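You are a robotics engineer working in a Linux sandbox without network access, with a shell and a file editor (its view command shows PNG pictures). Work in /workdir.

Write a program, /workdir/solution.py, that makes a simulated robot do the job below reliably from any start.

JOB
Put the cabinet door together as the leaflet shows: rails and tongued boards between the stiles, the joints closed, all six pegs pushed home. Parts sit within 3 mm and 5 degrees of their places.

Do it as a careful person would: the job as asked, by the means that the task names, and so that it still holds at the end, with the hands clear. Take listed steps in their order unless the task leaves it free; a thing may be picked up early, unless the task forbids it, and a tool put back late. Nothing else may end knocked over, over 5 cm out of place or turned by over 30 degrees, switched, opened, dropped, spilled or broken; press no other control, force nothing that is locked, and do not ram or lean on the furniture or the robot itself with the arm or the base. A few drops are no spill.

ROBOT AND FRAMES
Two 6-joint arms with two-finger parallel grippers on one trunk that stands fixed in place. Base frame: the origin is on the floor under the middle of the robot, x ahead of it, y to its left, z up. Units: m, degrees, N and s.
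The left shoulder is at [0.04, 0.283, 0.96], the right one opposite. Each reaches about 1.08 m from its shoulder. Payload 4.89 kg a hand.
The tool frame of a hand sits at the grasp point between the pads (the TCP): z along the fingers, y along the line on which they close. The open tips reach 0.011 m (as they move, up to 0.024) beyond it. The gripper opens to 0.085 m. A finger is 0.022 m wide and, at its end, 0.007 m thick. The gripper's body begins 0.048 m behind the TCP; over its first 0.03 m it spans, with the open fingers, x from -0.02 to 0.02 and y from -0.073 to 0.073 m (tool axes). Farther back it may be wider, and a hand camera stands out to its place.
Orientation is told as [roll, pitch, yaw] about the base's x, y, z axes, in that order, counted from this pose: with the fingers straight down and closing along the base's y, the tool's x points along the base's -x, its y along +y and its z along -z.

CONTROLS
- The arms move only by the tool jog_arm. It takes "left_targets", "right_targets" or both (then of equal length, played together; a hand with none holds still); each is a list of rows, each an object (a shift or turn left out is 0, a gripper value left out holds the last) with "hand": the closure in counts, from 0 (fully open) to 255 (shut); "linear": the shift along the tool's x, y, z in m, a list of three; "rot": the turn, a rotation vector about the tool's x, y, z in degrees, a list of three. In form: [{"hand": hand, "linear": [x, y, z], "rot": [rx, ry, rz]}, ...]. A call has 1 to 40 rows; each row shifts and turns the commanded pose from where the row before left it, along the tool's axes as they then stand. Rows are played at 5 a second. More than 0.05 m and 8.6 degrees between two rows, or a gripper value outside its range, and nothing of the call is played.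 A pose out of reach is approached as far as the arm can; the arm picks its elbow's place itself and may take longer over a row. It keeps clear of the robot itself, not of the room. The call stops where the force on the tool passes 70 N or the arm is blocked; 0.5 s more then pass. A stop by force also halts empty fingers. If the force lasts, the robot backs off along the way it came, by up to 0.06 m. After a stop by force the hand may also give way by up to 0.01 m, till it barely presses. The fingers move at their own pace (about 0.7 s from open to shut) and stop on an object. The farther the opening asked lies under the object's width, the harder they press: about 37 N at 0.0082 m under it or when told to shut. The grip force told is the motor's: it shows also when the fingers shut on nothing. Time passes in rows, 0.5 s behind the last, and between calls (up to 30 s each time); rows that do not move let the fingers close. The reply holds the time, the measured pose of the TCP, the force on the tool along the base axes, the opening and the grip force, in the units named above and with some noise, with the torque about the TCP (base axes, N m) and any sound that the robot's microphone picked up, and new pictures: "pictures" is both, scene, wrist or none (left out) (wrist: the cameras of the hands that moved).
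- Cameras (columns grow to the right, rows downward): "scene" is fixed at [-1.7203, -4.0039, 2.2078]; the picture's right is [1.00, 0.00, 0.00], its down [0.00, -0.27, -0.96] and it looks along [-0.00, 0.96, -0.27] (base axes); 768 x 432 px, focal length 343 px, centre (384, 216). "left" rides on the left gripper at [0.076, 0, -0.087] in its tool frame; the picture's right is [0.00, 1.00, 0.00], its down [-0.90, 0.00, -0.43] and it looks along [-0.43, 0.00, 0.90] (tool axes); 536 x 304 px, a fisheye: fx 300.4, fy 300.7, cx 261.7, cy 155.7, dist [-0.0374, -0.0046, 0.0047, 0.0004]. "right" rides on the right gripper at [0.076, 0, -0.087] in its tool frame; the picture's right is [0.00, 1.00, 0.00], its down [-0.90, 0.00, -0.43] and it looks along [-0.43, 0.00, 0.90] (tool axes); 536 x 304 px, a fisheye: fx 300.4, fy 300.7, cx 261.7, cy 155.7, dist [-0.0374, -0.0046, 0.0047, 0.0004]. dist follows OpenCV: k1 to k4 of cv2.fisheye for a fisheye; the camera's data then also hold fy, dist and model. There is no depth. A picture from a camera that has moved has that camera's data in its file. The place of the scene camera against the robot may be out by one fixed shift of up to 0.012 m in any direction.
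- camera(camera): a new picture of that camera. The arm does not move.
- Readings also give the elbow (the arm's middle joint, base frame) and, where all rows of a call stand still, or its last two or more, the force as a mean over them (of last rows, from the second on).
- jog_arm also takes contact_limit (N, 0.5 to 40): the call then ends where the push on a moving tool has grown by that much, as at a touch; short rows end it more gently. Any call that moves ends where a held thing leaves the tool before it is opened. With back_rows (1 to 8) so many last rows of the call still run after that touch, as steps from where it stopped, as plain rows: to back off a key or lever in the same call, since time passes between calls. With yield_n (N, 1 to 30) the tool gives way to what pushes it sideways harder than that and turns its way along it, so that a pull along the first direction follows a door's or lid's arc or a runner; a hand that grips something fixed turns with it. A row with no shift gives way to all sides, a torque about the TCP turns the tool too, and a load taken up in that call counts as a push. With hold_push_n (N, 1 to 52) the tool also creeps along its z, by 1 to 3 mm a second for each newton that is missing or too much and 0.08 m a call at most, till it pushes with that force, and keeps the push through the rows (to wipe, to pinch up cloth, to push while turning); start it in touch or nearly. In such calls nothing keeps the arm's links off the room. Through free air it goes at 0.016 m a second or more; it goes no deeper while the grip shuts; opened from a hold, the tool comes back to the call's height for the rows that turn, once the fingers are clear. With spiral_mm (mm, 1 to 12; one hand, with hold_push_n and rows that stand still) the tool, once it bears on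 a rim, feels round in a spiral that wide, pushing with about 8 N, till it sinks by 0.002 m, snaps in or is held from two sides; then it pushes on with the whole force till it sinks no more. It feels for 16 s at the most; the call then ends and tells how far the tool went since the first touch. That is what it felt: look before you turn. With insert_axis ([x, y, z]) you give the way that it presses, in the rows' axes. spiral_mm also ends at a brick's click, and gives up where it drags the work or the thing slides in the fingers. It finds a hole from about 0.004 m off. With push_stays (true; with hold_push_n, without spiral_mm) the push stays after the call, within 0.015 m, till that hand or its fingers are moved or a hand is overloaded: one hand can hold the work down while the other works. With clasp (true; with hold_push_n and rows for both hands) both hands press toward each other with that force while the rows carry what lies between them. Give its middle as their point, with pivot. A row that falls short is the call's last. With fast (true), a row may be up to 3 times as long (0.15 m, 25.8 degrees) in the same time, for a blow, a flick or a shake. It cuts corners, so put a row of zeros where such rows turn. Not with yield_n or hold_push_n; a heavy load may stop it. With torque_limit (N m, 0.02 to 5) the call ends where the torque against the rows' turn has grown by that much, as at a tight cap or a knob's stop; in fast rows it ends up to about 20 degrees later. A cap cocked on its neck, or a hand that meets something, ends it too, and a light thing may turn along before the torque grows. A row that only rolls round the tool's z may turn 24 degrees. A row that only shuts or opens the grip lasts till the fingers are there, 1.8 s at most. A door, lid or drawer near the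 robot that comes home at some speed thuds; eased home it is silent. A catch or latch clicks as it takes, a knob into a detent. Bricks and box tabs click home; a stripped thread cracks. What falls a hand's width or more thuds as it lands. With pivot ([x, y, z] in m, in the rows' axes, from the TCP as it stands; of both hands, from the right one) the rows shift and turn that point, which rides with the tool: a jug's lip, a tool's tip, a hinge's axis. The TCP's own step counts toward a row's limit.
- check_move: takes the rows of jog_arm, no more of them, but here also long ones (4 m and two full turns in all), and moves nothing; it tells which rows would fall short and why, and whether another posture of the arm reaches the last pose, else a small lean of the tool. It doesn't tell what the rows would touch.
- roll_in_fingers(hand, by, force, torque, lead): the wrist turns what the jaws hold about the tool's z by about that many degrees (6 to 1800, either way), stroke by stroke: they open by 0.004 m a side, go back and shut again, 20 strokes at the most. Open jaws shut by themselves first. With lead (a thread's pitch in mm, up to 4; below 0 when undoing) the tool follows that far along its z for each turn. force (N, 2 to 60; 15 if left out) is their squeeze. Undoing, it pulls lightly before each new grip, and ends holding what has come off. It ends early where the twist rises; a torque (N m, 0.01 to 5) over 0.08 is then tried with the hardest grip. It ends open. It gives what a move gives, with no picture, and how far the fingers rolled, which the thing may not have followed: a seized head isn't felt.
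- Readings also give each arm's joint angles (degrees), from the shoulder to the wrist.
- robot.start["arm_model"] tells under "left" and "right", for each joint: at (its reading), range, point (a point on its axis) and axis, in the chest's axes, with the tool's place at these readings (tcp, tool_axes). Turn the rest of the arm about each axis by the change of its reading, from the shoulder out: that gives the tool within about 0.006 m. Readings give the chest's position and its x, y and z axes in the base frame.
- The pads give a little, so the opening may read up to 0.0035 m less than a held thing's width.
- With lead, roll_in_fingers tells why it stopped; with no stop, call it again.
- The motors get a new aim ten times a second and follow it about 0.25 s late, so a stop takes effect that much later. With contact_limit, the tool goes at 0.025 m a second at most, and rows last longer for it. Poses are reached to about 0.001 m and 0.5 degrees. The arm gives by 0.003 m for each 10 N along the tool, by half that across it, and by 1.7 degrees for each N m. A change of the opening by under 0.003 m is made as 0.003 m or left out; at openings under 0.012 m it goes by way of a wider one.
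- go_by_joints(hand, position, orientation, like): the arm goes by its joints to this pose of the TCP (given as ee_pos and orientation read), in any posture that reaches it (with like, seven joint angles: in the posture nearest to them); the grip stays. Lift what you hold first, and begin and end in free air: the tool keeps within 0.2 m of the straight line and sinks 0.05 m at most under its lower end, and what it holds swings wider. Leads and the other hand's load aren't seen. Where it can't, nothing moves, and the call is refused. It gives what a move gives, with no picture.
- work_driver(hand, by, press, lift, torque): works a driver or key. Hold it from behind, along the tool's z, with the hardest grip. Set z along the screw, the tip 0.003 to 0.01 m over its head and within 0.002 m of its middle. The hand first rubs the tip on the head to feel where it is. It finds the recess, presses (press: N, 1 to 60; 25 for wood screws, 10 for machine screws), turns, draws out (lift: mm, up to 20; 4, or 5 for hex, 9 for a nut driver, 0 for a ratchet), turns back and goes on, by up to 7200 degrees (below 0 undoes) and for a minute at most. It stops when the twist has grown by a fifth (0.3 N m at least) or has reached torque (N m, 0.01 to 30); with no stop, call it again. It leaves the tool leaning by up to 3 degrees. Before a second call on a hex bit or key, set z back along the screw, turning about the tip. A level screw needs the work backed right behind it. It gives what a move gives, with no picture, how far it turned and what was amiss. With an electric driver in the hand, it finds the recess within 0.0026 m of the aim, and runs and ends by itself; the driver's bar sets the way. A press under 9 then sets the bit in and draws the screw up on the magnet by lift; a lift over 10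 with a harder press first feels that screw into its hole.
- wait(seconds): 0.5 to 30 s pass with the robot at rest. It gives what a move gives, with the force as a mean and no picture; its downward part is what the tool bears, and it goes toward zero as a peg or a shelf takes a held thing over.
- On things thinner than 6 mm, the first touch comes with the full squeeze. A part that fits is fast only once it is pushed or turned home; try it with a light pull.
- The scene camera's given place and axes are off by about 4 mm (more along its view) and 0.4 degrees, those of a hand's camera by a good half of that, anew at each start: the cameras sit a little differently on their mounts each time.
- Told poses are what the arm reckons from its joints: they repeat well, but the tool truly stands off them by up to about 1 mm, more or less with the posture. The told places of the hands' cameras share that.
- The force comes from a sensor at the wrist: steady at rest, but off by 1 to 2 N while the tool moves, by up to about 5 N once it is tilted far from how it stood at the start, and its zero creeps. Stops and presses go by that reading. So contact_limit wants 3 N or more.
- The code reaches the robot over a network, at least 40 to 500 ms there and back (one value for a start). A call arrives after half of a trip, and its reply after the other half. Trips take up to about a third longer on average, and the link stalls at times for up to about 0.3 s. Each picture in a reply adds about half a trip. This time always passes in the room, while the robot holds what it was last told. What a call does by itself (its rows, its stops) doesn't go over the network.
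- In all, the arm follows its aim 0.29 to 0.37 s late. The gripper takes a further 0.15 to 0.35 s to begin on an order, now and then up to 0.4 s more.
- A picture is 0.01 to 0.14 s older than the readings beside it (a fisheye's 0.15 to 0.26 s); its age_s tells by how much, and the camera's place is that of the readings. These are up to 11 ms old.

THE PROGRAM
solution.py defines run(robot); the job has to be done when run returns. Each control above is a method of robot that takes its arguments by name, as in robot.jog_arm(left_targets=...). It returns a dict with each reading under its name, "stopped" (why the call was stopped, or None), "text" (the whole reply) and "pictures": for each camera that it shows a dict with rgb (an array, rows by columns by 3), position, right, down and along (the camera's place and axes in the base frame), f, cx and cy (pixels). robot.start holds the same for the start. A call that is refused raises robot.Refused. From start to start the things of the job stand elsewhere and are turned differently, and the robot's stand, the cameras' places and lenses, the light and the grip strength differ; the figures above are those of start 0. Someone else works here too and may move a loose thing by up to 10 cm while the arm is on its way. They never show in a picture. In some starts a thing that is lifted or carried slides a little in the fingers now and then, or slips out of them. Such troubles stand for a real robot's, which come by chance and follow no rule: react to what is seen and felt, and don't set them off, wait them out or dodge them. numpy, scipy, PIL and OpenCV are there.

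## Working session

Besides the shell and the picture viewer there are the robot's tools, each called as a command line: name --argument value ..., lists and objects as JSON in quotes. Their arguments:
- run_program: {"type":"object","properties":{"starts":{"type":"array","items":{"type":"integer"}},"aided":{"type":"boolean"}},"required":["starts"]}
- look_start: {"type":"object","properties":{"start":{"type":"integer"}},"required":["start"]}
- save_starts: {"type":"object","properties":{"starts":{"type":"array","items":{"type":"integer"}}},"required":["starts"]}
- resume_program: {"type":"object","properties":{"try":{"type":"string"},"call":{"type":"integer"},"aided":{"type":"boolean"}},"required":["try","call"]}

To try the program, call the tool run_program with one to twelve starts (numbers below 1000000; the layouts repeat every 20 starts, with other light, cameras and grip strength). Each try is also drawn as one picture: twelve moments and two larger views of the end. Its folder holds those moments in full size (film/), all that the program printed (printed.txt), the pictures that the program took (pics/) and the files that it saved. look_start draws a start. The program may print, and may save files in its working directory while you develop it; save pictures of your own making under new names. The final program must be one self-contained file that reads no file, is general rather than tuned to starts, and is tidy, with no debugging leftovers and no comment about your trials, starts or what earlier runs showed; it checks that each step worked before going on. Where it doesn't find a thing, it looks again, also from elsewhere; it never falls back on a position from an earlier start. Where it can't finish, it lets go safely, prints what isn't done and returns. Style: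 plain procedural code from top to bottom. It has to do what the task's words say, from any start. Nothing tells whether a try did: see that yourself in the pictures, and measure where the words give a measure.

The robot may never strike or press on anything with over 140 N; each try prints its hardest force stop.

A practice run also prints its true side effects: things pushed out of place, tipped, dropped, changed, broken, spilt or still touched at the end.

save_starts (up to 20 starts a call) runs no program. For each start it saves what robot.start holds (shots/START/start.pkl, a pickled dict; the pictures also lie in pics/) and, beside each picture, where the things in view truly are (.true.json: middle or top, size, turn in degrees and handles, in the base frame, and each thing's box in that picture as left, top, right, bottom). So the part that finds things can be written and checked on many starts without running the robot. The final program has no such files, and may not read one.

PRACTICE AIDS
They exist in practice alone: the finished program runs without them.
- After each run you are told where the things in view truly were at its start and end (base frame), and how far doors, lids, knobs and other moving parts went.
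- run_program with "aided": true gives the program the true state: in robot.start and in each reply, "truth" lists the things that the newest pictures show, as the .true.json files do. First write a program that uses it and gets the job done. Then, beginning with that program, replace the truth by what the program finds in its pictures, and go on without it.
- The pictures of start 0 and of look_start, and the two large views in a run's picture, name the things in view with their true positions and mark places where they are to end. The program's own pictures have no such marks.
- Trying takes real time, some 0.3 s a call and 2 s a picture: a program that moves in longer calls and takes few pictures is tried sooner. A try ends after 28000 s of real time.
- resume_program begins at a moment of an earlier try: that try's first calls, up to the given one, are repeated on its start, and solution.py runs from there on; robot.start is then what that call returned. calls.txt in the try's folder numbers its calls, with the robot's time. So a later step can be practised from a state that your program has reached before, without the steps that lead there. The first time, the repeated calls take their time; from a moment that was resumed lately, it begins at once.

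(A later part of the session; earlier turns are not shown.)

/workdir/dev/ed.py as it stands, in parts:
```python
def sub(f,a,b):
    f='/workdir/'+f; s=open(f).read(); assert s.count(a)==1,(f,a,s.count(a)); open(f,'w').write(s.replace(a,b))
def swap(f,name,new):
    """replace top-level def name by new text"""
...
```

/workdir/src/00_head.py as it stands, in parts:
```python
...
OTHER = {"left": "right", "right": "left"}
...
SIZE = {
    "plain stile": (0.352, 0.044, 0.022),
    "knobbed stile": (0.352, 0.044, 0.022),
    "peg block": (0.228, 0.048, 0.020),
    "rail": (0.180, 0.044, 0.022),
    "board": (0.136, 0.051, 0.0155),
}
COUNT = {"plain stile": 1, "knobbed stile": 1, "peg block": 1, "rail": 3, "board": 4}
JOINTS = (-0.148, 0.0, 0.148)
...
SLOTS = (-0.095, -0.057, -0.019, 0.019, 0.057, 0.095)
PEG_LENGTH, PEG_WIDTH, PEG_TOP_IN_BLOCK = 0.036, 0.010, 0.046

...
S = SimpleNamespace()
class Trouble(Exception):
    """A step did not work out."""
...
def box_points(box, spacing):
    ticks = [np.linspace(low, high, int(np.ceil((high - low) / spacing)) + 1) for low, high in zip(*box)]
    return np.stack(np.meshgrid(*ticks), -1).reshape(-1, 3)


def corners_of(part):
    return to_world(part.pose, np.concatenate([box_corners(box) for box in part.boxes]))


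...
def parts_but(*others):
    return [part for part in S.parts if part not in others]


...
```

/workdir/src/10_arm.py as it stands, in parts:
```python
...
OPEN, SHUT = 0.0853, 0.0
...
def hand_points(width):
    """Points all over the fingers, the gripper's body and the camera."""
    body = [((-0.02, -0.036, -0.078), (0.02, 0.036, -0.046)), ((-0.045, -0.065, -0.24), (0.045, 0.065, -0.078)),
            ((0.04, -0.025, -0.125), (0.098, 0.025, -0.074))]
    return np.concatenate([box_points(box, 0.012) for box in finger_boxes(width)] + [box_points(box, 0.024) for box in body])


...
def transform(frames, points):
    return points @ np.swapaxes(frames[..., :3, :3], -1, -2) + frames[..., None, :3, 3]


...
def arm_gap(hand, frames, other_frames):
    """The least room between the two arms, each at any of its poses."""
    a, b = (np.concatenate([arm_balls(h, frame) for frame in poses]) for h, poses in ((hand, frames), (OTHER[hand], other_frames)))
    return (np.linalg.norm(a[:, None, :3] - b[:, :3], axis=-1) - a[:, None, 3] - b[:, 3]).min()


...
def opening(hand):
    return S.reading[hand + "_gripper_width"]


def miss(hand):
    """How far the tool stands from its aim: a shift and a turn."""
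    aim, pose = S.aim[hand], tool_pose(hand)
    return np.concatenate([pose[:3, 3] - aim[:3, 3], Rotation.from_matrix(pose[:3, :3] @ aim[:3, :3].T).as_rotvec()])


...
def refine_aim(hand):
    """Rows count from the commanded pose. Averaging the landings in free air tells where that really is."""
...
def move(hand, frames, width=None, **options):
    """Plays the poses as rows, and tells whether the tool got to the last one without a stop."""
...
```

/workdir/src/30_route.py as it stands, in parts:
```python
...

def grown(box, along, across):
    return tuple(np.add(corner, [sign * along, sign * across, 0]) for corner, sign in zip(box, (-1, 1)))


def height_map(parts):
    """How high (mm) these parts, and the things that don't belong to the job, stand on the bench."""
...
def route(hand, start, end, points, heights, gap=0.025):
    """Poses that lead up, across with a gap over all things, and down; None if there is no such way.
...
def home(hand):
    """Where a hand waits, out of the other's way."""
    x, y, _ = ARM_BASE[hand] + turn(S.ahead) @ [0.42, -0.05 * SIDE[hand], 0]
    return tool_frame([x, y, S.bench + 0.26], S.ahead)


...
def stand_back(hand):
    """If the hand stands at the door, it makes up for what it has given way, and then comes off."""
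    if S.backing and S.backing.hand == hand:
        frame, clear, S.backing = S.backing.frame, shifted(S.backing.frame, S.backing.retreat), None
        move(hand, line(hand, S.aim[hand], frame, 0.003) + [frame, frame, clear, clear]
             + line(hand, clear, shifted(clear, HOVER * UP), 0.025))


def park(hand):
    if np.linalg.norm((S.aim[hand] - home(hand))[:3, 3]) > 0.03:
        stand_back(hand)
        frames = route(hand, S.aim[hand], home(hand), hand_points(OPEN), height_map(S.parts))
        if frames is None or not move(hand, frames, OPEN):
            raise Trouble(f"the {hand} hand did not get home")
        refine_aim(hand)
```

```bash
cd /workdir && cat src/70_pegs.py src/90_run.py dev/e1.py dev/wrap.py dev/build.py dev/sm.sh
```

```text
# ---------------------------------------------------------------- pegs

PEG_HOLES = [(x, y) for y in (HOLE_Y, 0.164 - HOLE_Y) for x in JOINTS]
PEG_GRIP, PEG_OPENING, STILE_TOP = 0.013, 0.021, 0.022


def peg_grasp(lean):
    """The tool's pose at a peg, in a frame at the peg's top whose z runs along it."""
    frame = tool_frame(np.zeros(3), 0, lean)
    frame[:3, 3] = -(PEG_GRIP - 0.006) * UP - frame[:3, 2] * (finger_reach(PEG_WIDTH) - 0.006)
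    return frame


def upright(hand, top):
    """The frame of a peg that stands with its top at this point, turned away from the hand's arm."""
    return make_frame(top, turn(bearing(top - ARM_BASE[hand])))


def slot_top(slot):
    return to_world(parts_of("peg block")[0].pose, [slot, 0, PEG_TOP_IN_BLOCK])


def hole_top(hole, depth):
    """Where the top of a peg is that sits so deep in a hole."""
    return to_world(S.door.pose, [*hole, STILE_TOP + PEG_LENGTH - depth])


def plan_peg(hole):
    """The hand, the slot and the grasp with which a peg gets to this hole most nearly upright."""
    for lean in np.arange(0, 45, 5) * DEGREE:
        grasp, options = peg_grasp(lean), []
        for hand, slot in itertools.product(HANDS, S.slots):
            frames = np.array([upright(hand, top) @ grasp for top in (slot_top(slot), hole_top(hole, 0))])
            room = min(slack(hand, frames).min(), slack(hand, shifted(frames, HOVER * UP)).min())
            options.append((min(room, 0.03), -np.linalg.norm(slot_top(slot) - hole_top(hole, 0)), hand, slot))
        room, _, hand, slot = max(options)
        if room > 0.008:
            return hand, slot, grasp
    raise Trouble("no arm gets from the pegs to the hole")


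def take_peg(hand, slot, grasp):
    """Draws a peg out of the block."""
    block = parts_of("peg block")[0]
    hover_over(block, hand, upright(hand, slot_top(slot)) @ grasp)
    close_in(hand, upright(hand, slot_top(slot)) @ grasp, PEG_OPENING)
    set_fingers(hand, SHUT)
    S.slots.remove(slot)
    block.boxes = boxes_of("peg block")[:1] + [post(x, 0, 0.006, PEG_TOP_IN_BLOCK) for x in S.slots]
    if opening(hand) < PEG_WIDTH / 2:
        let_go(hand, PEG_OPENING)
        raise Trouble("a peg is missing from the block")
    S.held[hand] = "peg"
    go(hand, shifted(S.aim[hand], 0.02 * UP), 0.004)


def locate_hole(hand, hole):
    """Refits the door from where the hand stands, and then the hole's own stile. Gives the hole's mouth."""
    relocate_door([take_view(hand)])
    return to_world(S.door.pose, [*hole, STILE_TOP])


def start_peg(hand, hole, grasp):
    """Takes the held peg to a hole and sets it in."""
    points = np.concatenate([hand_points(PEG_WIDTH), transform(np.linalg.inv(grasp), box_points(post(0, 0, 0.006, -PEG_LENGTH), 1))])
    frames = route(hand, S.aim[hand], upright(hand, hole_top(hole, -0.03)) @ grasp, points, height_map(S.parts), 0.015)
    if frames is None or not move(hand, frames) or opening(hand) < PEG_WIDTH / 2:
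        raise Trouble("the peg did not get to its hole")
    refine_aim(hand)
    locate_hole(hand, hole)
    go(hand, upright(hand, hole_top(hole, -0.003)) @ grasp, 0.006)
    down = (-UP @ S.aim[hand][:3, :3]).tolist()
    S.reading = S.robot.jog_arm(**{hand + "_targets": [{}] * 3}, hold_push_n=15, spiral_mm=4, insert_axis=down)
    reset_aim(hand)
    depth = (upright(hand, hole_top(hole, 0)) @ grasp)[2, 3] - S.aim[hand][2, 3]
    let_go(hand, PEG_OPENING)
    return depth


def press_peg(hole, depth, force):
    """Pushes a peg down with the shut finger tips, and tells how deep it then sits."""
    top, options = hole_top(hole, depth), []
    for lean, hand in itertools.product(np.arange(0, 35, 5) * DEGREE, sorted(HANDS, key=lambda h: np.linalg.norm(top - ARM_BASE[h]))):
        frame = tool_frame(top, bearing(top - ARM_BASE[hand]), lean)
        frame[:3, 3] -= frame[:3, 2] * (finger_reach(SHUT) + 0.004 * np.sin(lean))
        options.append((min(slack(hand, frame), slack(hand, shifted(frame, HOVER * UP)), 0.01), hand, frame))
    _, hand, frame = max(options, key=lambda option: option[0])
    travel(hand, shifted(frame, 0.012 * UP), SHUT)
    go(hand, shifted(frame, -(STILE_TOP - depth + 0.0003 * force) * UP), 0.003)
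    depth += frame[2, 3] - tool_pose(hand)[2, 3]
    go(hand, shifted(frame, 0.03 * UP), 0.01)
    return depth


def peg(hole):
    hand, slot, grasp = plan_peg(hole)
    take_peg(hand, slot, grasp)
    depth = start_peg(hand, hole, grasp)
    _log("   started", depth)
    depth = press_peg(hole, depth, 45)
    _log("   pressed", depth)
    S.door.boxes.append(post(*hole, 0.006, STILE_TOP + PEG_LENGTH - depth))


# ---------------------------------------------------------------- the job

def begin(robot):
    S.robot, S.reading = robot, robot.start
    S.bench, S.mount = 0.74, {hand: np.zeros(6) for hand in HANDS}
    S.aim, S.doubt, S.held, S.backing = {}, {}, {hand: None for hand in HANDS}, None
    for hand in HANDS:
        reset_aim(hand)
    S.ahead = bearing(S.aim["left"][:3, 3] + S.aim["right"][:3, 3])
    S.hub, S.middle = (depth * heading(S.ahead) + S.bench * UP for depth in (0.6, 0.82))
    S.obstacles = np.zeros(MAP_SHAPE, np.uint8)
    S.parts = [new_part(kind, (0, 0, 0)) for kind in SIZE for _ in range(COUNT[kind])]
    for part in S.parts:
        part.lost = True
    S.door = parts_of("plain stile")[0]
    S.steps = [(kind, seat) for kind in SEATS for seat in SEATS[kind]]
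    S.slots = list(SLOTS)


def free_hands():
    """Sets down what the hands hold, and takes them up and away."""
    for hand in HANDS:
        if S.held[hand] and opening(hand) > PEG_WIDTH / 2:
            height = S.aim[hand][2, 3] - S.bench - finger_reach(opening(hand))
            go(hand, shifted(S.aim[hand], (TIP_GAP - height) * UP), 0.004, contact_limit=7)
            let_go(hand, opening(hand) + 0.01)
        S.held[hand] = None
        stand_back(hand)


def attempt(step, *details):
    """Does a step. After trouble it frees the hands, looks the place over, finds what is missing and tries again."""
    scene = None
    for tries_left in range(7, -1, -1):
        try:
            if scene is not None:
                free_hands()
                update(views_of(scene, 0.3), S.parts)
            find_lost()
            return step(*details)
        except Trouble as trouble:
            if not tries_left:
                raise
            print(f"{trouble}; trying again")
            scene = S.scene


def run(robot):
    begin(robot)
    survey()
def _main(robot):
    if "_BLOB" in globals(): _load(robot,_BLOB,_AT)
    else:
        begin(robot); survey(); choose_site(); _save("survey")
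        attempt(lay_stile); _save("stile")
    while S.steps:
        attempt(fit_part,*S.steps[0]); k,seat=S.steps.pop(0)
        if abs(seat[0])==0.048: attempt(square_rails)
        _save(k.split()[0])
    if "_PEGS" in globals():
        for hole in PEG_HOLES: peg(hole); _save("peg")


# ======== dev wrapper ========
import pickle as _pk, traceback as _tb, sys as _sys, time as _time, zlib as _z, base64 as _b64
np.set_printoptions(precision=4, suppress=True, linewidth=220)
_LOG = open("log.txt", "w")
_N = [0]
def _log(*a):
    print(*a, file=_LOG); _LOG.flush()
def _stack():
    f, names = _sys._getframe(2), []
    while f:
        if f.f_code.co_filename == _stack.__code__.co_filename and not f.f_code.co_name.startswith(("_", "<")) and f.f_code.co_name not in ("run", "move", "go", "call"):
            names.append(f.f_code.co_name)
        f = f.f_back
    return ">".join(names[::-1][-4:])
_KIND = {'plain door stile':'plain stile','knobbed door stile':'knobbed stile','door rail':'rail','tongued board':'board','peg block':'peg block'}
_TRUTH = []
def _things(r):
    t = r.get("truth")
    return (t["things"] if isinstance(t, dict) else t) or []
def _terr(part):
    c = [t for t in _TRUTH if _KIND.get(t["name"]) == part.kind]
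    if not c: return None
    t = min(c, key=lambda t: np.linalg.norm(part.pose[:2] - t["centre"][:2]))
    yaw = np.radians(t["yaw"] + {'plain stile':180,'rail':90,'board':90}.get(part.kind, 0))
    e = relative([*t["centre"][:2], yaw], part.pose)
    return "(%.1f %.1f %.1f)" % (e[0]*1000, e[1]*1000, np.degrees(wrap(e[2], 2*np.pi if "stile" in part.kind else np.pi)))
class _Proxy:
    def __init__(s, r): s.r = r; s.start = r.start; s.Refused = r.Refused
    def __getattr__(s, name):
        def call(**k):
            _N[0] += 1
            opts = {a: b for a, b in k.items() if not a.endswith("_targets")}
            try:
                r = getattr(s.r, name)(**k)
            except s.r.Refused as e:
                _log(_N[0], _stack(), name, "REFUSED", e); raise
            if name == "camera":
                _TRUTH[:] = _things(r)
                _log(_N[0], _stack(), "camera", k["camera"])
                return r
            hs = [a[:-8] for a in k if a.endswith("_targets")] or [k.get("hand", "left")]
            notes = [l[:230] for l in r["text"].split("\n") if l.strip() and not l.startswith(("time", "left_", "right_", "chest", "right joints", "left joints", "head"))]
            h = hs[0]; o = OTHER[h]
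            if h + "_ee_pos" in r:
                _log(_N[0], f"t={r['time']:.0f}", _stack(), h[0].upper(), len(k.get(h + "_targets", [])), opts or "", r[h + "_ee_pos"], r[h + "_orientation"], "F", r[h + "_contact_force"], "w", r[h + "_gripper_width"], ("g%.0f" % r[h + "_gripper_force"]) if abs(r[h + "_gripper_force"]) > 1 else "",
                     ("oF", r[o + "_contact_force"], r[o + "_ee_pos"][2]) if np.linalg.norm(r[o + "_contact_force"]) > 4 else "", notes or "")
            else:
                _log(_N[0], _stack(), name, notes)
            return r
        return call
_match0 = match
def match(views, part, others):
    out = _match0(views, part, others)
    if _sys._getframe(1).f_code.co_name not in ("search", "relocate") or out[0] > 0.75:
        _log("     match", _sys._getframe(1).f_code.co_name, part.kind, np.round([part.pose[0], part.pose[1], np.degrees(wrap(part.pose[2]))], 4).tolist(), "%.2f %.2f" % out, _terr(part) or "")
    return out
_init0 = Trouble.__init__
def _tinit(s, *a):
    _log("  !! TROUBLE", _stack(), *a); _init0(s, *a)
Trouble.__init__ = _tinit
def _save(name):
    d = {k: v for k, v in vars(S).items() if k not in ("robot",)}
    d["reading"] = {k: v for k, v in S.reading.items() if k not in ("pictures", "truth")}
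    ids = {}
    def enc(v):
        if isinstance(v, Part): return ("__part__", ids.setdefault(id(v), len(ids)), dict(vars(v)))
        if type(v) is list: return [enc(x) for x in v]
        return v
    open(f"state_{_N[0]:04d}_{name}.bin", "wb").write(_z.compress(_pk.dumps({k: enc(v) for k, v in d.items()})))
    _log("== saved", name, _N[0])
def _load(robot, blob, n):
    made = {}
    def dec(v):
        if type(v) is tuple and len(v) == 3 and type(v[0]) is str and v[0] == "__part__": return made.setdefault(v[1], Part(**v[2]))
        if type(v) is list: return [dec(x) for x in v]
        return v
    for k, v in _pk.loads(_z.decompress(_b64.b64decode(blob))).items(): setattr(S, k, dec(v))
    S.robot = robot; _N[0] = n; S.backing = getattr(S, 'backing', None); S.slots = getattr(S, 'slots', list(SLOTS))
    for p in S.parts:
        if p is not S.door: p.boxes = boxes_of(p.kind); p.points, p.normals = outline_of(p.kind)
_run0 = run
def run(robot):
    t = _time.time()
    try:
        (_main if "_main" in globals() else _run0)(_Proxy(robot))
    except Exception:
        _log(_tb.format_exc()); print(_tb.format_exc()[-200:])
    print("calls", _N[0], "real", round(_time.time() - t))
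_se0 = seat_error
def seat_error(part, seat):
    e = _se0(part, seat)
    if _sys._getframe(1).f_code.co_name == "fit_part": _log("     seat_error", _sys._getframe(1).f_code.co_name, part.kind, seat[0], "side %.1f out %.1f turn %.2f" % (e[0]*1000, e[1]*1000, np.degrees(e[2])))
    return e
_rel0 = relocate
def relocate(views, part, poses):
    _rel0(views, part, poses)
    sh = _match0(views, part, known_parts())[0]
    if sh <= 0.75: _log("     relocate weak", part.kind, "%.2f" % sh, _terr(part) or "")
    if part is S.door and len(parts_of("rail")) == 0 and not part.lost:
        st = new_part("plain stile", part.pose); rails = [new_part("rail", compose(st.pose, s)) for s in SEATS["rail"]]
        fit(views, [st], rails); o = []
        for r, s in zip(rails, SEATS["rail"]):
            fit(views, [r], [st] + parts_of("knobbed stile"), reaches=(0.004, 0.003, 0.002, 0.002)); e = relative(part.pose, r.pose) - s
            o.append("%.1f/%.1f" % ((e[0] - 0.076 * e[2]) * 1000, e[1] * 1000))
        _log("     tenons", *o, "door", np.round(relative(S.site, part.pose) * [1000, 1000, 57.3], 1))
_carry0 = carry
def carry(part, plan):
    _carry0(part, plan)
    e = relative(plan.goal, part.pose) * [1000, 1000, 57.3]
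    if np.abs(e).max() > 2: _log("     LAID OFF", part.kind, np.round(e, 1))
_grip0 = grip
def grip(part, plan, alone=True):
    g = _grip0(part, plan, alone)
    d = np.linalg.inv(plan.grasp) @ g
    _log("     grip", part.kind, plan.hand, "in tool mm", np.round(d[:3, 3] * 1000, 1), "deg", np.round(Rotation.from_matrix(d[:3, :3]).as_rotvec(degrees=True), 2))
    return g
import sys,glob,base64,re
# build.py final | dev [experiment.py] [state.bin]
src=''.join(open(f).read() for f in sorted(glob.glob('/workdir/src/*.py')))
if sys.argv[1]!='final':
    src+=open('/workdir/dev/wrap.py').read()
    for a in sys.argv[2:]:
        if a.endswith('.py'): src+='\n'+open(a).read()
        else: src+=f"\n_BLOB={base64.b64encode(open(a,'rb').read())!r}\n_AT={int(re.search(r'state_([0-9]+)',a).group(1))}\n"
compile(src,'solution.py','exec')
open('/workdir/solution.py','w').write(src)
print(len(src.splitlines()),'lines')
#!/bin/bash
# sm.sh run [extra-pattern]
grep -E "TROUBLE|saved|seat_error|LAID|weak|Error${2:+|$2}" runs/$1/log.txt | sed "s/seat_error fit_part//; s/attempt>//; s/fit_part>//; s/; the commanded.*//; s/'contact_limit': //; s/the force on the tool changed by as much as was asked/LIMIT/; s/stopped in row/stop/; s/the held thing left the tool/LEFT/" | tr -d ',' | cut -c1-${W:-200}
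```

```bash
cd /workdir && ls runs | tail -20 && cat dev/lib.py dev/lg.py dev/ed.py && python3 dev/lg.py runs/027_start1 533 700 all | cut -c1-330 | head -90
```

```text
013_start0
013_start1
014_start1
015_start1
016_start1
017_start1
018_start1
019_start1
020_start1
020_start18
020_start5
021_start1
021_start18
021_start5
022_start1
023_start1
024_start1
025_start1
026_start1
027_start1
import glob,sys,pickle,time,zlib
import numpy as np
src=''.join(open(f).read() for f in sorted(glob.glob('/workdir/src/*.py')))
exec(compile(src,'all','exec'),globals())
np.set_printoptions(precision=4,suppress=True,linewidth=200)
def load(path):
    made={}
    def dec(v):
        if type(v) is tuple and len(v)==3 and type(v[0]) is str and v[0]=="__part__": return made.setdefault(v[1],Part(**v[2]))
        if type(v) is list: return [dec(x) for x in v]
        return v
    for k,v in pickle.loads(zlib.decompress(open(path,'rb').read())).items(): setattr(S,k,dec(v))
def draw(view,parts,sc=2,reach=0.002):
    im=cv2.resize(view.rgb.astype(np.uint8)[...,::-1].copy(),None,fx=sc,fy=sc,interpolation=cv2.INTER_CUBIC)
    cs,_=cv2.findContours(cv2.resize(1-view.clear,None,fx=sc,fy=sc),cv2.RETR_LIST,cv2.CHAIN_APPROX_NONE); cv2.drawContours(im,cs,-1,(255,128,0),1)
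    for p in parts:
        pts,nr=visible_outline(view,p,parts)
        off,sl,f=find_edges(view,pts,nr,reach)
        for q,o,ff in zip(project(view,pts),off,f):
            cv2.circle(im,tuple(np.round((q+0.5)*sc-0.5).astype(int).tolist()),1,(0,255,0) if ff and abs(o)<1 else (0,0,255),-1)
    return im[::-1,::-1].copy()
def topview(views=None,half=0.65,step=0.0025):
    grid=plane_grid(S.middle,half,step,0)
    im=np.full(grid.shape,90,np.uint8) if views is None else np.clip(np.exp(np.nan_to_num(mosaic(views,grid)))-10,0,255).astype(np.uint8)[...,::-1].copy()
    h=height_map(S.parts)[map_cells(grid)]
    for m,c in ((h==255,(0,0,255)),((h>0)&(h<255),(0,255,0)),(S.off_bench[map_cells(grid)]==0,(255,255,0))):
        cs,_=cv2.findContours(m.astype(np.uint8),cv2.RETR_LIST,cv2.CHAIN_APPROX_NONE); cv2.drawContours(im,cs,-1,c,1)
    return im.transpose(1,0,2)[::-1,::-1].copy()
import json
from PIL import Image
def picview(path,width=OPEN):
    j=json.load(open(path+'.json')); hand=path.split('_')[-1]
    j['rgb']=np.array(Image.open(path+'.png').convert('RGB'))
    A=np.array([j['right'],j['down'],j['along']])
    M=np.array([[0,1,0],[-0.9,0,-0.43],[-0.43,0,0.9]]); M/=np.linalg.norm(M,axis=1,keepdims=True)
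    R=A.T@M
    frame=make_frame(np.array(j['position'])-R@CAMERA,R)
    return make_view(j,hand,frame,width)
import re
def cams(run):
    """[(call, stack, path)]"""
    fs=sorted(glob.glob(run+'/pics/*[ft|ht]t.png'),key=lambda f:int(f.split('/')[-1].split('_')[0])); fs=[f for f in fs if f.endswith(('left.png','right.png'))]
    ls=[l.split() for l in open(run+'/log.txt') if ' camera ' in l]
    return [(int(l[0]),l[1],f[:-4]) for l,f in zip(ls,fs[len(fs)-len(ls):])]
def rect(v,pose,x0,x1,y0,y1,step,z):
    xs=np.arange(x0,x1,step); ys=np.arange(y1,y0,-step)
    g=to_world(pose,np.stack(np.broadcast_arrays(xs[None],ys[:,None],z),-1))
    u,w=np.moveaxis(project(v,g).astype(np.float32),-1,0)
    return cv2.remap(v.rgb[...,::-1].copy(),u,w,cv2.INTER_CUBIC).clip(0,255).astype(np.uint8)
import sys,re
# lg.py rundir from to [all]
lines=open(sys.argv[1]+'/log.txt').read().split('\n')
a,b=int(sys.argv[2]),int(sys.argv[3]); n=0
mode=sys.argv[4] if len(sys.argv)>4 else ''
for l in lines:
    m=re.match(r'(\d+) ',l)
    if m: n=int(m.group(1))
    if not a<=n<=b or re.match(r"(  File|    [~a-z(]|Traceback|<run|$)",l): continue
    if mode!='all':
        if 'take_view' in l: continue
        if m and re.search(r'travel [LR]|set_fingers',l) and "['" not in l and '["' not in l and 'grip>set_fingers' not in l and 'widen_gap>set' not in l: continue
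        mm=re.search(r'match \w+ .*\] ([\d.]+) ([\d.]+)',l)
        if mm and float(mm.group(1))>0.85 and mode!='m': continue
    if mode=='' and re.search(r'let_go|stand_back|close_in|grip>set|seat_error inspect|back_up [LR]|press [LR] [0-9]+  \[|carry [LR]|in tool mm|park [LR]|take_positions [LR]',l) and "['" not in l and '["' not in l: continue
    l=re.sub(r"; the commanded pose now.*","",l).replace("the force on the tool changed by as much as was asked","LIMIT").replace("'contact_limit': ","cl")
    print(l[:260].replace(', ',' '))
def sub(f,a,b):
    f='/workdir/'+f; s=open(f).read(); assert s.count(a)==1,(f,a,s.count(a)); open(f,'w').write(s.replace(a,b))
def swap(f,name,new):
    """replace top-level def name by new text"""
    import re
    f='/workdir/'+f; s=open(f).read()
    m=re.search(r'^(@[^\n]*\n)?def '+name+r'\(.*?(?=^\S|\Z)',s,re.S|re.M) if False else None
    lines=s.split('\n'); i=next(k for k,l in enumerate(lines) if l.startswith('def '+name+'(')); j=i+1
    while j<len(lines) and (lines[j]=='' or lines[j][0] in ' )'): j+=1
    lines[i:j]=(new.strip('\n').split('\n')+['','']) if new.strip() else []
    if j>=len(s.split('\n')) and new.strip(): lines.append('')
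    open(f,'w').write('\n'.join(lines))
533 fit_part>inspect>views_of>take_view camera right
     match relocate plain stile [0.6575 -0.0217 -95.0749] 1.00 0.26 (-0.3 0.5 -0.1)
     tenons 0.4/-0.0 0.6/-0.0 0.1/0.0 door [ 2.3  6.3 -5.3]
     match relocate knobbed stile [0.8211 -0.0366 84.8497] 1.00 0.29 (-0.6 -0.1 -0.2)
     seat_error fit_part knobbed stile 0 side 0.3 out 0.2 turn -0.08
== saved knobbed 533
534 t=1328 take_peg>hover_over>travel>park R 14  [0.4795 -0.3682 0.9993] [-0.1 0.1 0.2] F [-1.3 -0.1 -1.3] w 0.0853   
535 t=1331 peg>take_peg>hover_over>travel L 10  [0.6926 0.2441 0.8717] [-0.1 -0.1 -15.6] F [0.5 1.0 -0.6] w 0.0853   
536 take_peg>hover_over>look_here>take_view camera left
     match update peg block [0.697 0.3388 86.8425] 0.95 0.94 (0.1 1.0 -0.2)
     match update plain stile [0.6572 -0.0218 -95.1708] 0.99 0.35 (-0.2 0.2 -0.2)
537 t=1334 peg>take_peg>close_in>set_fingers L 1  [0.6926 0.2441 0.8718] [-0.1 -0.1 -15.6] F [0.6 1.0 -0.6] w 0.0209   
538 t=1338 peg>take_peg>close_in L 16 {cl7} [0.6927 0.2438 0.7971] [-0.1 -0.1 -15.6] F [0.7 1.3 0.0] w 0.0209   
539 t=1340 peg>take_peg>set_fingers L 1  [0.6926 0.2438 0.7972] [-0.1 -0.1 -15.6] F [0.8 1.2 0.0] w 0.0097 g44  
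540 t=1342 peg>take_peg L 6  [0.6922 0.2438 0.8164] [-0.1 0.0 -15.6] F [0.9 0.8 -0.2] w 0.0097 g44  
541 t=1345 peg>start_peg L 6  [0.6767 0.1251 0.8382] [0.0 -0.1 -25.6] F [0.9 1.4 -0.6] w 0.0097 g44  
542 peg>start_peg>locate_hole>take_view camera left
     match relocate plain stile [0.6574 -0.0217 -95.0409] 0.96 0.34 (-0.4 0.4 -0.0)
     tenons -0.2/-0.0 0.0/-0.0 0.9/-0.0 door [ 2.2  6.2 -5.3]
543 t=1348 peg>start_peg L 5  [0.6767 0.1252 0.8117] [0.0 -0.1 -25.6] F [0.5 1.2 -0.3] w 0.0097 g44  
544 t=1354 peg>start_peg L 3 {'hold_push_n': 15 'spiral_mm': 4 'insert_axis': [0.0 0.0 1.0]} [0.6774 0.1245 0.7901] [-0.1 0.0 -25.6] F [1.2 0.9 1.1] w 0.0097 g44  ['the left tool went since the first touch: [-0.0001 -0.0004 -0.0136]' 'stopped in r
545 t=1355 peg>start_peg>let_go>set_fingers L 1  [0.6774 0.1245 0.79] [-0.1 0.0 -25.6] F [0.6 0.8 0.2] w 0.0212   
546 t=1357 peg>start_peg>let_go L 4  [0.6775 0.1245 0.8653] [-0.1 0.0 -25.6] F [1.1 0.9 -0.6] w 0.0212   
   started 0.01870000000000005
547 t=1359 peg>press_peg>travel L 5  [0.6762 0.1257 0.8147] [-0.1 0.0 -25.6] F [0.7 0.6 -0.3] w 0.0 g32  
548 t=1362 peg>press_peg L 10  [0.6771 0.1252 0.8024] [0.0 -0.3 -25.6] F [-5.8 3.9 31.5] w 0.0 g34  
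549 t=1364 peg>press_peg L 5  [0.6762 0.1252 0.8342] [-0.1 0.0 -25.6] F [1.0 0.7 -0.7] w 0.0 g31  
   pressed 0.019399999999999973
== saved peg 549
550 t=1367 peg>take_peg>hover_over>travel L 8  [0.6938 0.2819 0.8728] [-0.1 -0.2 -12.4] F [0.8 0.7 -0.6] w 0.0853   
551 take_peg>hover_over>look_here>take_view camera left
     match update peg block [0.6967 0.3387 86.8419] 0.89 0.93 (0.2 0.7 -0.2)
552 t=1370 peg>take_peg>close_in>set_fingers L 1  [0.6938 0.2819 0.8728] [-0.1 -0.2 -12.4] F [0.6 0.8 -0.6] w 0.0209   
553 t=1374 peg>take_peg>close_in L 16 {cl7} [0.6938 0.2818 0.7976] [-0.2 0.3 -12.4] F [0.7 0.6 -0.1] w 0.0209   
554 t=1376 peg>take_peg>set_fingers L 1  [0.6937 0.2818 0.7976] [-0.2 0.3 -12.4] F [1.0 0.9 0.1] w 0.0097 g44  
555 t=1378 peg>take_peg L 6  [0.6934 0.2815 0.8167] [-0.2 0.3 -12.4] F [0.9 0.8 -0.7] w 0.0097 g44  
556 t=1382 peg>start_peg L 12  [0.6635 -0.0223 0.8395] [-0.4 0.2 -36.4] F [0.6 1.3 -0.6] w 0.0097 g44  
557 peg>start_peg>locate_hole>take_view camera left
     match relocate plain stile [0.6579 -0.0213 -95.0227] 0.99 0.57 (-0.8 0.8 -0.0)
     tenons 0.3/-1.6 0.7/-0.0 0.0/0.0 door [ 1.8  6.7 -5.3]
558 t=1385 peg>start_peg L 5  [0.6637 -0.022 0.812] [-0.1 -0.2 -36.4] F [0.4 0.9 0.1] w 0.0097 g44  
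559 t=1390 peg>start_peg L 3 {'hold_push_n': 15 'spiral_mm': 4 'insert_axis': [0.0 0.0 1.0]} [0.6633 -0.0223 0.7907] [-0.3 -0.1 -36.3] F [1.3 0.7 0.9] w 0.0097 g44  ['the left tool went since the first touch: [-0.0002 -0.0002 -0.0158]' 'stopped in
560 t=1391 peg>start_peg>let_go>set_fingers L 1  [0.6633 -0.0223 0.7906] [-0.3 0.0 -36.3] F [0.8 0.9 -0.4] w 0.0212   
561 t=1393 peg>start_peg>let_go L 4  [0.663 -0.022 0.8647] [-0.3 -0.1 -36.3] F [1.0 1.1 -0.5] w 0.0212   
   started 0.018100000000000116
562 t=1397 peg>press_peg>travel>park L 14  [0.481 0.3717 0.9997] [0.3 0.1 0.2] F [1.2 0.7 -0.5] w 0.085   
563 t=1401 peg>press_peg>travel R 14  [0.6633 -0.0217 0.8146] [0.1 0.3 33.6] F [-1.1 -0.7 -1.2] w 0.0 g36  
564 t=1404 peg>press_peg R 10  [0.6639 -0.0216 0.8024] [-0.2 -0.1 33.6] F [-8.4 -5.6 34.8] w 0.0 g34  
565 t=1406 peg>press_peg R 5  [0.663 -0.0214 0.8336] [0.0 0.1 33.6] F [-1.2 -0.9 -1.4] w 0.0 g35  
   pressed 0.019399999999999973
== saved peg 565
566 t=1410 take_peg>hover_over>travel>park R 13  [0.4795 -0.368 0.9996] [0.0 0.3 0.3] F [-0.7 -0.2 -1.3] w 0.0853   
567 t=1413 peg>take_peg>hover_over>travel L 10  [0.6959 0.3193 0.8714] [-0.2 0.1 -9.0] F [0.5 1.0 -0.5] w 0.085   
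568 take_peg>hover_over>look_here>take_view camera left
     match update peg block [0.6966 0.339 86.8689] 0.84 0.94 (-0.1 0.6 -0.1)
569 t=1416 peg>take_peg>close_in>set_fingers L 1  [0.6958 0.3192 0.8715] [-0.2 0.1 -9.0] F [0.5 1.0 -0.3] w 0.0212   
570 t=1420 peg>take_peg>close_in L 15 {cl7} [0.6959 0.319 0.7968] [-0.2 0.1 -9.0] F [0.9 1.0 0.0] w 0.0212   
571 t=1422 peg>take_peg>set_fingers L 1  [0.6959 0.319 0.7966] [-0.2 0.1 -9.0] F [1.0 1.0 0.1] w 0.0097 g44  
572 t=1424 peg>take_peg L 6  [0.6963 0.319 0.8159] [-0.2 0.1 -9.0] F [0.6 1.0 -0.8] w 0.0097 g44  
573 t=1429 peg>start_peg L 17  [0.6507 -0.1696 0.8373] [-0.2 0.0 -45.1] F [0.7 1.2 -0.2] w 0.0097 g44  
574 peg>start_peg>locate_hole>take_view camera left
     match relocate plain stile [0.6582 -0.028 -94.0506] 0.99 0.28 (-1.1 1.2 -0.1)
     tenons 0.0/-0.0 -0.1/-0.8 0.1/0.0 door [ 8.5  7.  -4.3]
575 t=1432 peg>start_peg L 5  [0.6542 -0.1766 0.8122] [-0.1 0.0 -45.0] F [0.5 0.7 0.0] w 0.0097 g44  
576 t=1437 peg>start_peg L 3 {'hold_push_n': 15 'spiral_mm': 4 'insert_axis': [0.0 0.0 1.0]} [0.6538 -0.1775 0.7896] [0.0 0.0 -45.0] F [1.1 0.7 2.0] w 0.0097 g44  ['the left tool went since the first touch: [-0.0002 -0.0002 -0.015]' 'stopped in ro
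577 t=1438 peg>start_peg>let_go>set_fingers L 1  [0.6538 -0.1775 0.7896] [0.0 0.0 -45.1] F [0.7 0.8 -0.2] w 0.0212   
578 t=1440 peg>start_peg>let_go L 4  [0.654 -0.1777 0.865] [0.0 0.0 -45.1] F [0.6 1.4 -0.5] w 0.0212   
   started 0.019200000000000106
579 t=1445 peg>press_peg>travel>park L 17  [0.4802 0.372 1.0002] [0.0 0.2 0.1] F [0.9 0.8 -0.3] w 0.085   
580 t=1448 peg>press_peg>travel R 11  [0.6524 -0.1762 0.8134] [0.1 0.1 22.2] F [-1.3 -0.9 -1.0] w 0.0 g32  
581 t=1451 peg>press_peg R 10  [0.6529 -0.1755 0.8022] [0.0 0.0 22.2] F [-10.8 -3.2 35.9] w 0.0 g34  
582 t=1453 peg>press_peg R 5  [0.6532 -0.1757 0.8323] [0.1 0.1 22.2] F [-0.9 -0.7 -1.4] w 0.0 g32  
   pressed 0.019600000000000062
== saved peg 582
583 t=1456 take_peg>hover_over>travel>park R 10  [0.4802 -0.3684 1.0001] [0.2 0.2 0.4] F [-1.0 -0.3 -1.0] w 0.0853   
584 t=1459 peg>take_peg>hover_over>travel L 10  [0.6982 0.3579 0.8719] [0.2 -0.1 -5.3] F [0.8 1.1 0.2] w 0.085   
585 take_peg>hover_over>look_here>take_view camera left
     match update peg block [0.6966 0.3389 86.9216] 0.82 0.95 (0.1 0.7 -0.1)
586 t=1462 peg>take_peg>close_in>set_fingers L 1  [0.6982 0.3579 0.8719] [0.2 -0.1 -5.3] F [0.6 1.1 0.1] w 0.0212   
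587 t=1466 peg>take_peg>close_in L 16 {cl7} [0.6982 0.358 0.7971] [0.2 -0.1 -5.3] F [1.0 0.8 0.4] w 0.0212   
588 t=1468 peg>take_peg>set_fingers L 1  [0.6981 0.358 0.7971] [0.2 -0.1 -5.3] F [1.1 0.9 0.3] w 0.0097 g44  
589 t=1471 peg>take_peg L 6  [0.6983 0.3579 0.8167] [0.2 -0.1 -5.3] F [1.2 1.0 -0.4] w 0.0097 g44  
590 t=1474 peg>start_peg L 10  [0.8272 0.109 0.8392] [0.3 -0.2 -22.2] F [0.7 1.5 -0.8] w 0.0097 g44  
591 peg>start_peg>locate_hole>take_view camera left
     match relocate plain stile [0.6574 -0.0278 -94.1138] 0.99 0.35 (-1.2 0.3 -0.1)
     tenons 0.5/3.0 0.1/-0.7 0.0/0.0 door [ 8.3  6.2 -4.3]
592 t=1477 peg>start_peg L 5  [0.8261 0.1081 0.8114] [0.3 -0.2 -22.2] F [0.8 1.4 -0.4] w 0.0097 g44  
593 t=1483 peg>start_peg L 3 {'hold_push_n': 15 'spiral_mm': 4 'insert_axis': [0.0 0.0 1.0]} [0.826 0.1076 0.7898] [0.3 0.0 -22.2] F [1.6 1.5 1.3] w 0.0097 g44  ['the left tool went since the first touch: [-0.0003 -0.0004 -0.0129]' 'stopped in row
594 t=1485 peg>start_peg>let_go>set_fingers L 1  [0.826 0.1075 0.7898] [0.3 0.0 -22.2] F [1.3 1.7 0.3] w 0.0212   
595 t=1487 peg>start_peg>let_go L 4  [0.8264 0.1075 0.8645] [0.3 -0.1 -22.2] F [1.0 1.1 -0.6] w 0.0212   
```

```bash
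cd /workdir && python3 dev/lg.py runs/027_start1 596 700 all | cut -c1-300 | grep -v -E "set_fingers|park|close_in" | head -50; grep -E "^62[0-9] .*spiral|^61[0-9] .*spiral" runs/027_start1/log.txt | cut -c1-900; ls runs/027_start1 runs/027_start1/pics | head -40
```

```text
596 t=1489 peg>press_peg>travel L 5  [0.8264 0.1079 0.8141] [0.3 0.0 -22.2] F [1.4 1.0 -0.2] w 0.0 g33  
597 t=1492 peg>press_peg L 10  [0.8263 0.1088 0.8021] [-0.1 -0.6 -22.2] F [-4.4 3.1 28.7] w 0.0 g34  
598 t=1494 peg>press_peg L 5  [0.8249 0.1088 0.8324] [-0.2 -0.2 -22.2] F [1.1 0.8 -0.5] w 0.0 g33  
   pressed 0.01970000000000005
== saved peg 598
599 t=1498 peg>take_peg>hover_over>travel L 11  [0.6987 0.3963 0.8709] [-0.2 0.2 -2.0] F [1.2 0.7 -0.2] w 0.0853   
600 take_peg>hover_over>look_here>take_view camera left
     match update peg block [0.6967 0.3392 86.896] 0.84 1.00 (-0.2 0.7 -0.1)
604 t=1509 peg>take_peg L 6  [0.7005 0.396 0.817] [-0.2 0.2 -2.0] F [1.0 1.0 -0.9] w 0.0097 g44  
605 t=1514 peg>start_peg L 16  [0.8155 -0.0395 0.8398] [-0.2 0.0 -31.3] F [1.0 1.4 -0.5] w 0.0097 g44  
606 peg>start_peg>locate_hole>take_view camera left
     match relocate plain stile [0.6582 -0.0281 -93.9848] 0.90 0.40 (-1.0 1.1 0.0)
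     tenons 0.2/-0.6 1.1/2.7 -0.2/2.7 door [ 8.6  6.9 -4.2]
607 t=1516 peg>start_peg L 5  [0.816 -0.0394 0.8119] [-0.2 0.1 -31.3] F [1.1 0.7 -0.4] w 0.0097 g44  
608 t=1524 peg>start_peg L 3 {'hold_push_n': 15 'spiral_mm': 4 'insert_axis': [0.0 0.0 1.0]} [0.8153 -0.039 0.7901] [-0.3 -0.1 -31.3] F [0.6 0.9 0.8] w 0.0097 g44  ['the left tool went since the first touch: [-0.0003 0.0003 -0.0161]' 'stopped in r
610 t=1528 peg>start_peg>let_go L 4  [0.8151 -0.0391 0.8652] [-0.3 -0.2 -31.3] F [0.7 0.7 -0.4] w 0.0212   
   started 0.01870000000000005
612 t=1536 peg>press_peg>travel R 16  [0.8147 -0.0367 0.8148] [0.3 0.0 27.0] F [-1.4 -0.9 -1.3] w 0.0 g36  
613 t=1539 peg>press_peg R 10  [0.8154 -0.0376 0.8022] [0.1 -0.2 27.0] F [-9.3 -4.0 28.3] w 0.0 g34  
614 t=1541 peg>press_peg R 5  [0.8154 -0.0377 0.8327] [0.3 0.0 27.0] F [-1.3 -0.8 -1.4] w 0.0 g35  
   pressed 0.01959999999999995
== saved peg 614
616 t=1549 peg>take_peg>hover_over>travel L 10  [0.6971 0.4341 0.8712] [0.3 -14.8 1.0] F [0.7 0.7 0.8] w 0.0853   
617 take_peg>hover_over>look_here>take_view camera left
     match update peg block [0.6963 0.3392 86.8033] 0.98 0.98 (-0.2 0.3 -0.2)
621 t=1560 peg>take_peg L 6  [0.6979 0.4342 0.8169] [-0.2 -14.8 1.1] F [1.0 0.4 0.0] w 0.0097 g44  
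622 t=1564 peg>start_peg L 18  [0.8034 -0.1837 0.8396] [-0.1 -14.8 -39.0] F [0.9 1.4 -0.7] w 0.0097 g44  
623 peg>start_peg>locate_hole>take_view camera left
     match relocate plain stile [0.6583 -0.0276 -94.0889] 0.96 0.31 (-1.5 1.2 -0.1)
     tenons 0.0/-0.0 -4.6/3.6 0.1/-0.6 door [ 8.1  7.1 -4.3]
624 t=1567 peg>start_peg L 5  [0.801 -0.1835 0.8123] [0.0 -14.8 -39.0] F [0.8 1.1 -0.1] w 0.0097 g44  
625 t=1585 peg>start_peg L 3 {'hold_push_n': 15 'spiral_mm': 4 'insert_axis': [0.2588190451024767 9.812420282648408e-18 0.9659258262890801]} [0.7966 -0.1835 0.8005] [-0.5 -15.7 -38.7] F [0.9 -6.3 6.9] w 0.0097 g44  ['the left tool went since the firs
627 t=1590 peg>start_peg>let_go L 4  [0.7966 -0.181 0.8702] [-0.1 -14.8 -38.8] F [0.5 0.9 -0.9] w 0.0212   
   started 0.007686664873203353
629 t=1598 peg>press_peg>travel R 14  [0.8043 -0.1849 0.8248] [0.2 0.1 17.2] F [-1.6 -1.1 -0.8] w 0.0 g26  
630 t=1602 peg>press_peg R 14  [0.806 -0.1865 0.8024] [-0.1 0.0 17.2] F [-6.8 -4.7 30.2] w 0.0 g35  
631 t=1605 peg>press_peg R 6  [0.8045 -0.1852 0.8438] [0.2 0.1 17.2] F [-1.0 -0.5 -1.1] w 0.0 g26  
   pressed 0.019399999999999973
== saved peg 631
625 t=1585 peg>start_peg L 3 {'hold_push_n': 15, 'spiral_mm': 4, 'insert_axis': [0.2588190451024767, 9.812420282648408e-18, 0.9659258262890801]} [0.7966, -0.1835, 0.8005] [-0.5, -15.7, -38.7] F [0.9, -6.3, 6.9] w 0.0097 g44  ['the left tool went since the first touch: [-0.005, 0.0004, -0.0053]']
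runs/027_start1:
calls.txt
film
film.png
log.txt
pics
printed.txt
solution.py
state_0533_knobbed.bin
state_0549_peg.bin
state_0565_peg.bin
state_0582_peg.bin
state_0598_peg.bin
state_0614_peg.bin
state_0631_peg.bin

runs/027_start1/pics:
548_right.json
548_right.png
550_right.json
550_right.png
554_right.json
554_right.png
560_right.json
560_right.png
562_right.json
562_right.png
569_right.json
569_right.png
573_right.json
573_right.png
594_right.json
594_right.png
597_left.json
597_left.png
603_left.json
603_left.png
613_left.json
613_left.png
619_left.json
```

```bash
cd /workdir && for r in 020_start5 020_start18 021_start5 021_start18; do echo == $r; grep -E "LEFT|left the tool|TROUBLE|saved|     grip" runs/$r/log.txt | cut -c1-130 | sed 's/in tool mm.*//' ; done | head -90
```

```text
== 020_start5
== saved survey 36
     grip plain stile right 
== saved stile 48
     grip knobbed stile right 
     grip rail left 
68 t=165 fit_part>bring>carry L 9  [0.7734, 0.0848, 0.7908] [-0.1, -0.4, -0.2] F [0.1, 0.0, 0.4] w 0.0308 g1  ['stopped in row 7 (
  !! TROUBLE fit_part>bring>carry the rail slipped on the way
== 020_start18
== saved survey 34
     grip knobbed stile left 
     grip plain stile left 
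== saved stile 58
     grip knobbed stile left 
     grip rail left 
     grip rail left 
104 t=223 fit_part>press L 10  [0.6454, 0.5535, 0.768] [0.1, 0.1, 45.5] F [0.8, 0.6, 0.3] w 0.0131   ['stopped in row 7 (right han
== saved rail 109
     grip rail left 
116 t=244 fit_part>bring>carry L 17  [0.5268, 0.6732, 0.8124] [0.2, -0.1, 38.9] F [0.6, -0.2, -0.3] w 0.0 g25  ['stopped in row 5 
  !! TROUBLE fit_part>bring>carry the rail slipped on the way
== 021_start5
== saved survey 36
     grip plain stile right 
== saved stile 48
     grip knobbed stile right 
     grip rail left 
     grip rail left 
95 t=219 attempt>fit_part>press L 9  [0.84, 0.0844, 0.7672] [0.0, -0.2, 0.1] F [-0.6, 0.0, 0.0] w 0.0132   ['stopped in row 5 (rig
== saved rail 100
     grip rail left 
107 t=241 fit_part>bring>carry>carry L 15  [0.8172, 0.1828, 0.8127] [0.1, 0.2, -2.6] F [-0.2, -0.1, 0.2] w 0.0 g14  ['stopped in r
  !! TROUBLE fit_part>bring>carry>carry the rail slipped on the way
     grip rail left 
  !! TROUBLE feed>grip>grip>close_in the fingers landed on something
  !! TROUBLE grip>grip>hover_over>look_here the rail is not where it was
     grip rail right 
     grip rail right 
180 t=378 attempt>fit_part>press R 10  [0.8442, -0.0679, 0.7668] [0.0, 0.1, 0.3] F [-0.1, 0.1, -0.8] w 0.0132   ['stopped in row 6
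== saved rail 185
     grip rail left 
193 t=406 fit_part>bring>carry>carry L 28  [0.9303, 0.3117, 0.8147] [-0.1, -16.2, 7.2] F [-0.9, -1.2, -0.1] w 0.0 g10  ['stopped i
  !! TROUBLE fit_part>bring>carry>carry the rail slipped on the way
     grip rail left 
     grip rail right 
223 t=467 fit_part>feed>let_go>set_fingers R 1  [0.7728, -0.2156, 0.7646] [0.1, 0.2, 0.1] F [0.2, 0.1, -0.6] w 0.0512   ['stopped 
== saved rail 238
     grip board right 
     grip board right 
== saved board 276
  !! TROUBLE grip>grip>hover_over>travel there is no way for the right hand
  !! TROUBLE grip>grip>hover_over>travel there is no way for the right hand
  !! TROUBLE grip>grip>hover_over>travel there is no way for the right hand
  !! TROUBLE grip>grip>hover_over>travel there is no way for the right hand
  !! TROUBLE grip>grip>hover_over>travel there is no way for the right hand
  !! TROUBLE grip>grip>hover_over>travel there is no way for the right hand
  !! TROUBLE grip>grip>hover_over>travel there is no way for the right hand
  !! TROUBLE grip>grip>hover_over>travel there is no way for the right hand
== 021_start18
== saved survey 34
     grip knobbed stile left 
     grip plain stile left 
== saved stile 58
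     grip knobbed stile left 
     grip rail left 
     grip rail left 
104 t=224 attempt>fit_part>press L 10  [0.6426, 0.5537, 0.7678] [-0.1, 0.0, 45.3] F [0.3, -0.2, 1.0] w 0.0131   ['stopped in row 7
== saved rail 109
     grip rail left 
116 t=246 fit_part>bring>carry>carry L 17  [0.6463, 0.4824, 0.8123] [0.2, -0.1, 43.1] F [-0.2, 0.5, 0.8] w 0.012 g2  ['stopped in 
  !! TROUBLE fit_part>bring>carry>carry the rail slipped on the way
  !! TROUBLE attempt>find_lost a rail is not to be found
  !! TROUBLE grip>grip>hover_over>look_here the rail is not where it was
  !! TROUBLE grip>grip>hover_over>look_here the rail is not where it was
  !! TROUBLE grip>grip>hover_over>look_here the rail is not where it was
  !! TROUBLE grip>grip>hover_over>look_here the rail is not where it was
  !! TROUBLE grip>grip>hover_over>look_here the rail is not where it was
  !! TROUBLE grip>grip>hover_over>look_here the rail is not where it was
```

```bash
cd /workdir && cat > /tmp/edit.py <<'EOF'
exec(open('dev/ed.py').read())
sub('src/00_head.py','''    "board": (0.136, 0.051, 0.0155),
}''','''    "board": (0.136, 0.051, 0.0155),
    "peg": (0.036, 0.010, 0.010),
}''')
sub('src/00_head.py','"rail": 3, "board": 4}','"rail": 3, "board": 4, "peg": 0}')
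sub('src/00_head.py','PEG_LENGTH, PEG_WIDTH, PEG_TOP_IN_BLOCK = 0.036, 0.010, 0.046','PEG_LENGTH, PEG_WIDTH, PEG_TOP_IN_BLOCK = *SIZE["peg"][:2], 0.046')
sub('src/10_arm.py','''def miss(hand):''','''def take_hold(hand, part, grasp):
    """Notes that the hand holds a part. The grasp is the tool's pose in the part's frame."""
    load = np.concatenate([box_points(grown(box, 0.005, 0.005), 0.011) for box in part.boxes])
    points = np.concatenate([hand_points(SIZE[part.kind][1]), transform(np.linalg.inv(grasp), load)])
    S.held[hand] = SimpleNamespace(part=part, grasp=grasp, points=points)


def holds(hand):
    return bool(S.held[hand]) and opening(hand) > SIZE[S.held[hand].part.kind][1] - 0.004


def miss(hand):''')
sub('src/30_route.py','''def grown(box, along, across):
    return tuple(np.add(corner, [sign * along, sign * across, 0]) for corner, sign in zip(box, (-1, 1)))


''','')
sub('src/00_head.py','''def corners_of(part):''','''def grown(box, along, across):
    return tuple(np.add(corner, [sign * along, sign * across, 0]) for corner, sign in zip(box, (-1, 1)))


def corners_of(part):''')
swap('src/30_route.py','travel','''
def travel(hand, target, width=OPEN, alone=True, gap=0.025):
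    """Takes a hand through the air. The other one goes home first, unless both work together and have room."""
    stand_back(hand)
    held, other = S.held[hand], [S.aim[OTHER[hand]]]
    points, heights = held.points if held else hand_points(OPEN), height_map(parts_but(held and held.part))
    frames = route(hand, S.aim[hand], target, points, heights, gap)
    if frames is None:
        raise Trouble(f"there is no way for the {hand} hand")
    if alone or arm_gap(hand, frames, other) < min(arm_gap(hand, [S.aim[hand]], other), 0.003):
        park(OTHER[hand])
    arrived = move(hand, frames + [target], None if held else width)
    if held and not holds(hand):
        raise Trouble(f"the {held.part.kind} slipped out of the fingers")
    if not arrived:
        raise Trouble(f"the {hand} hand did not get through")
    refine_aim(hand)
''')
swap('src/30_route.py','park','''
def park(hand):
    if np.linalg.norm((S.aim[hand] - home(hand))[:3, 3]) > 0.03:
        travel(hand, home(hand), alone=None)
''')
EOF
grep -n "S.held" src/*.py
```

```text
src/10_arm.py:173:            harmless = "left the tool" in S.reading["stopped"] and not S.held[hand]
src/50_handle.py:118:    S.held[hand] = None
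src/50_handle.py:134:    S.held[hand] = part
src/50_handle.py:154:            S.held[hand] = None
src/70_pegs.py:53:    S.held[hand] = "peg"
src/90_run.py:6:    S.aim, S.doubt, S.held, S.backing = {}, {}, {hand: None for hand in HANDS}, None
src/90_run.py:23:        if S.held[hand] and opening(hand) > PEG_WIDTH / 2:
src/90_run.py:27:        S.held[hand] = None
```

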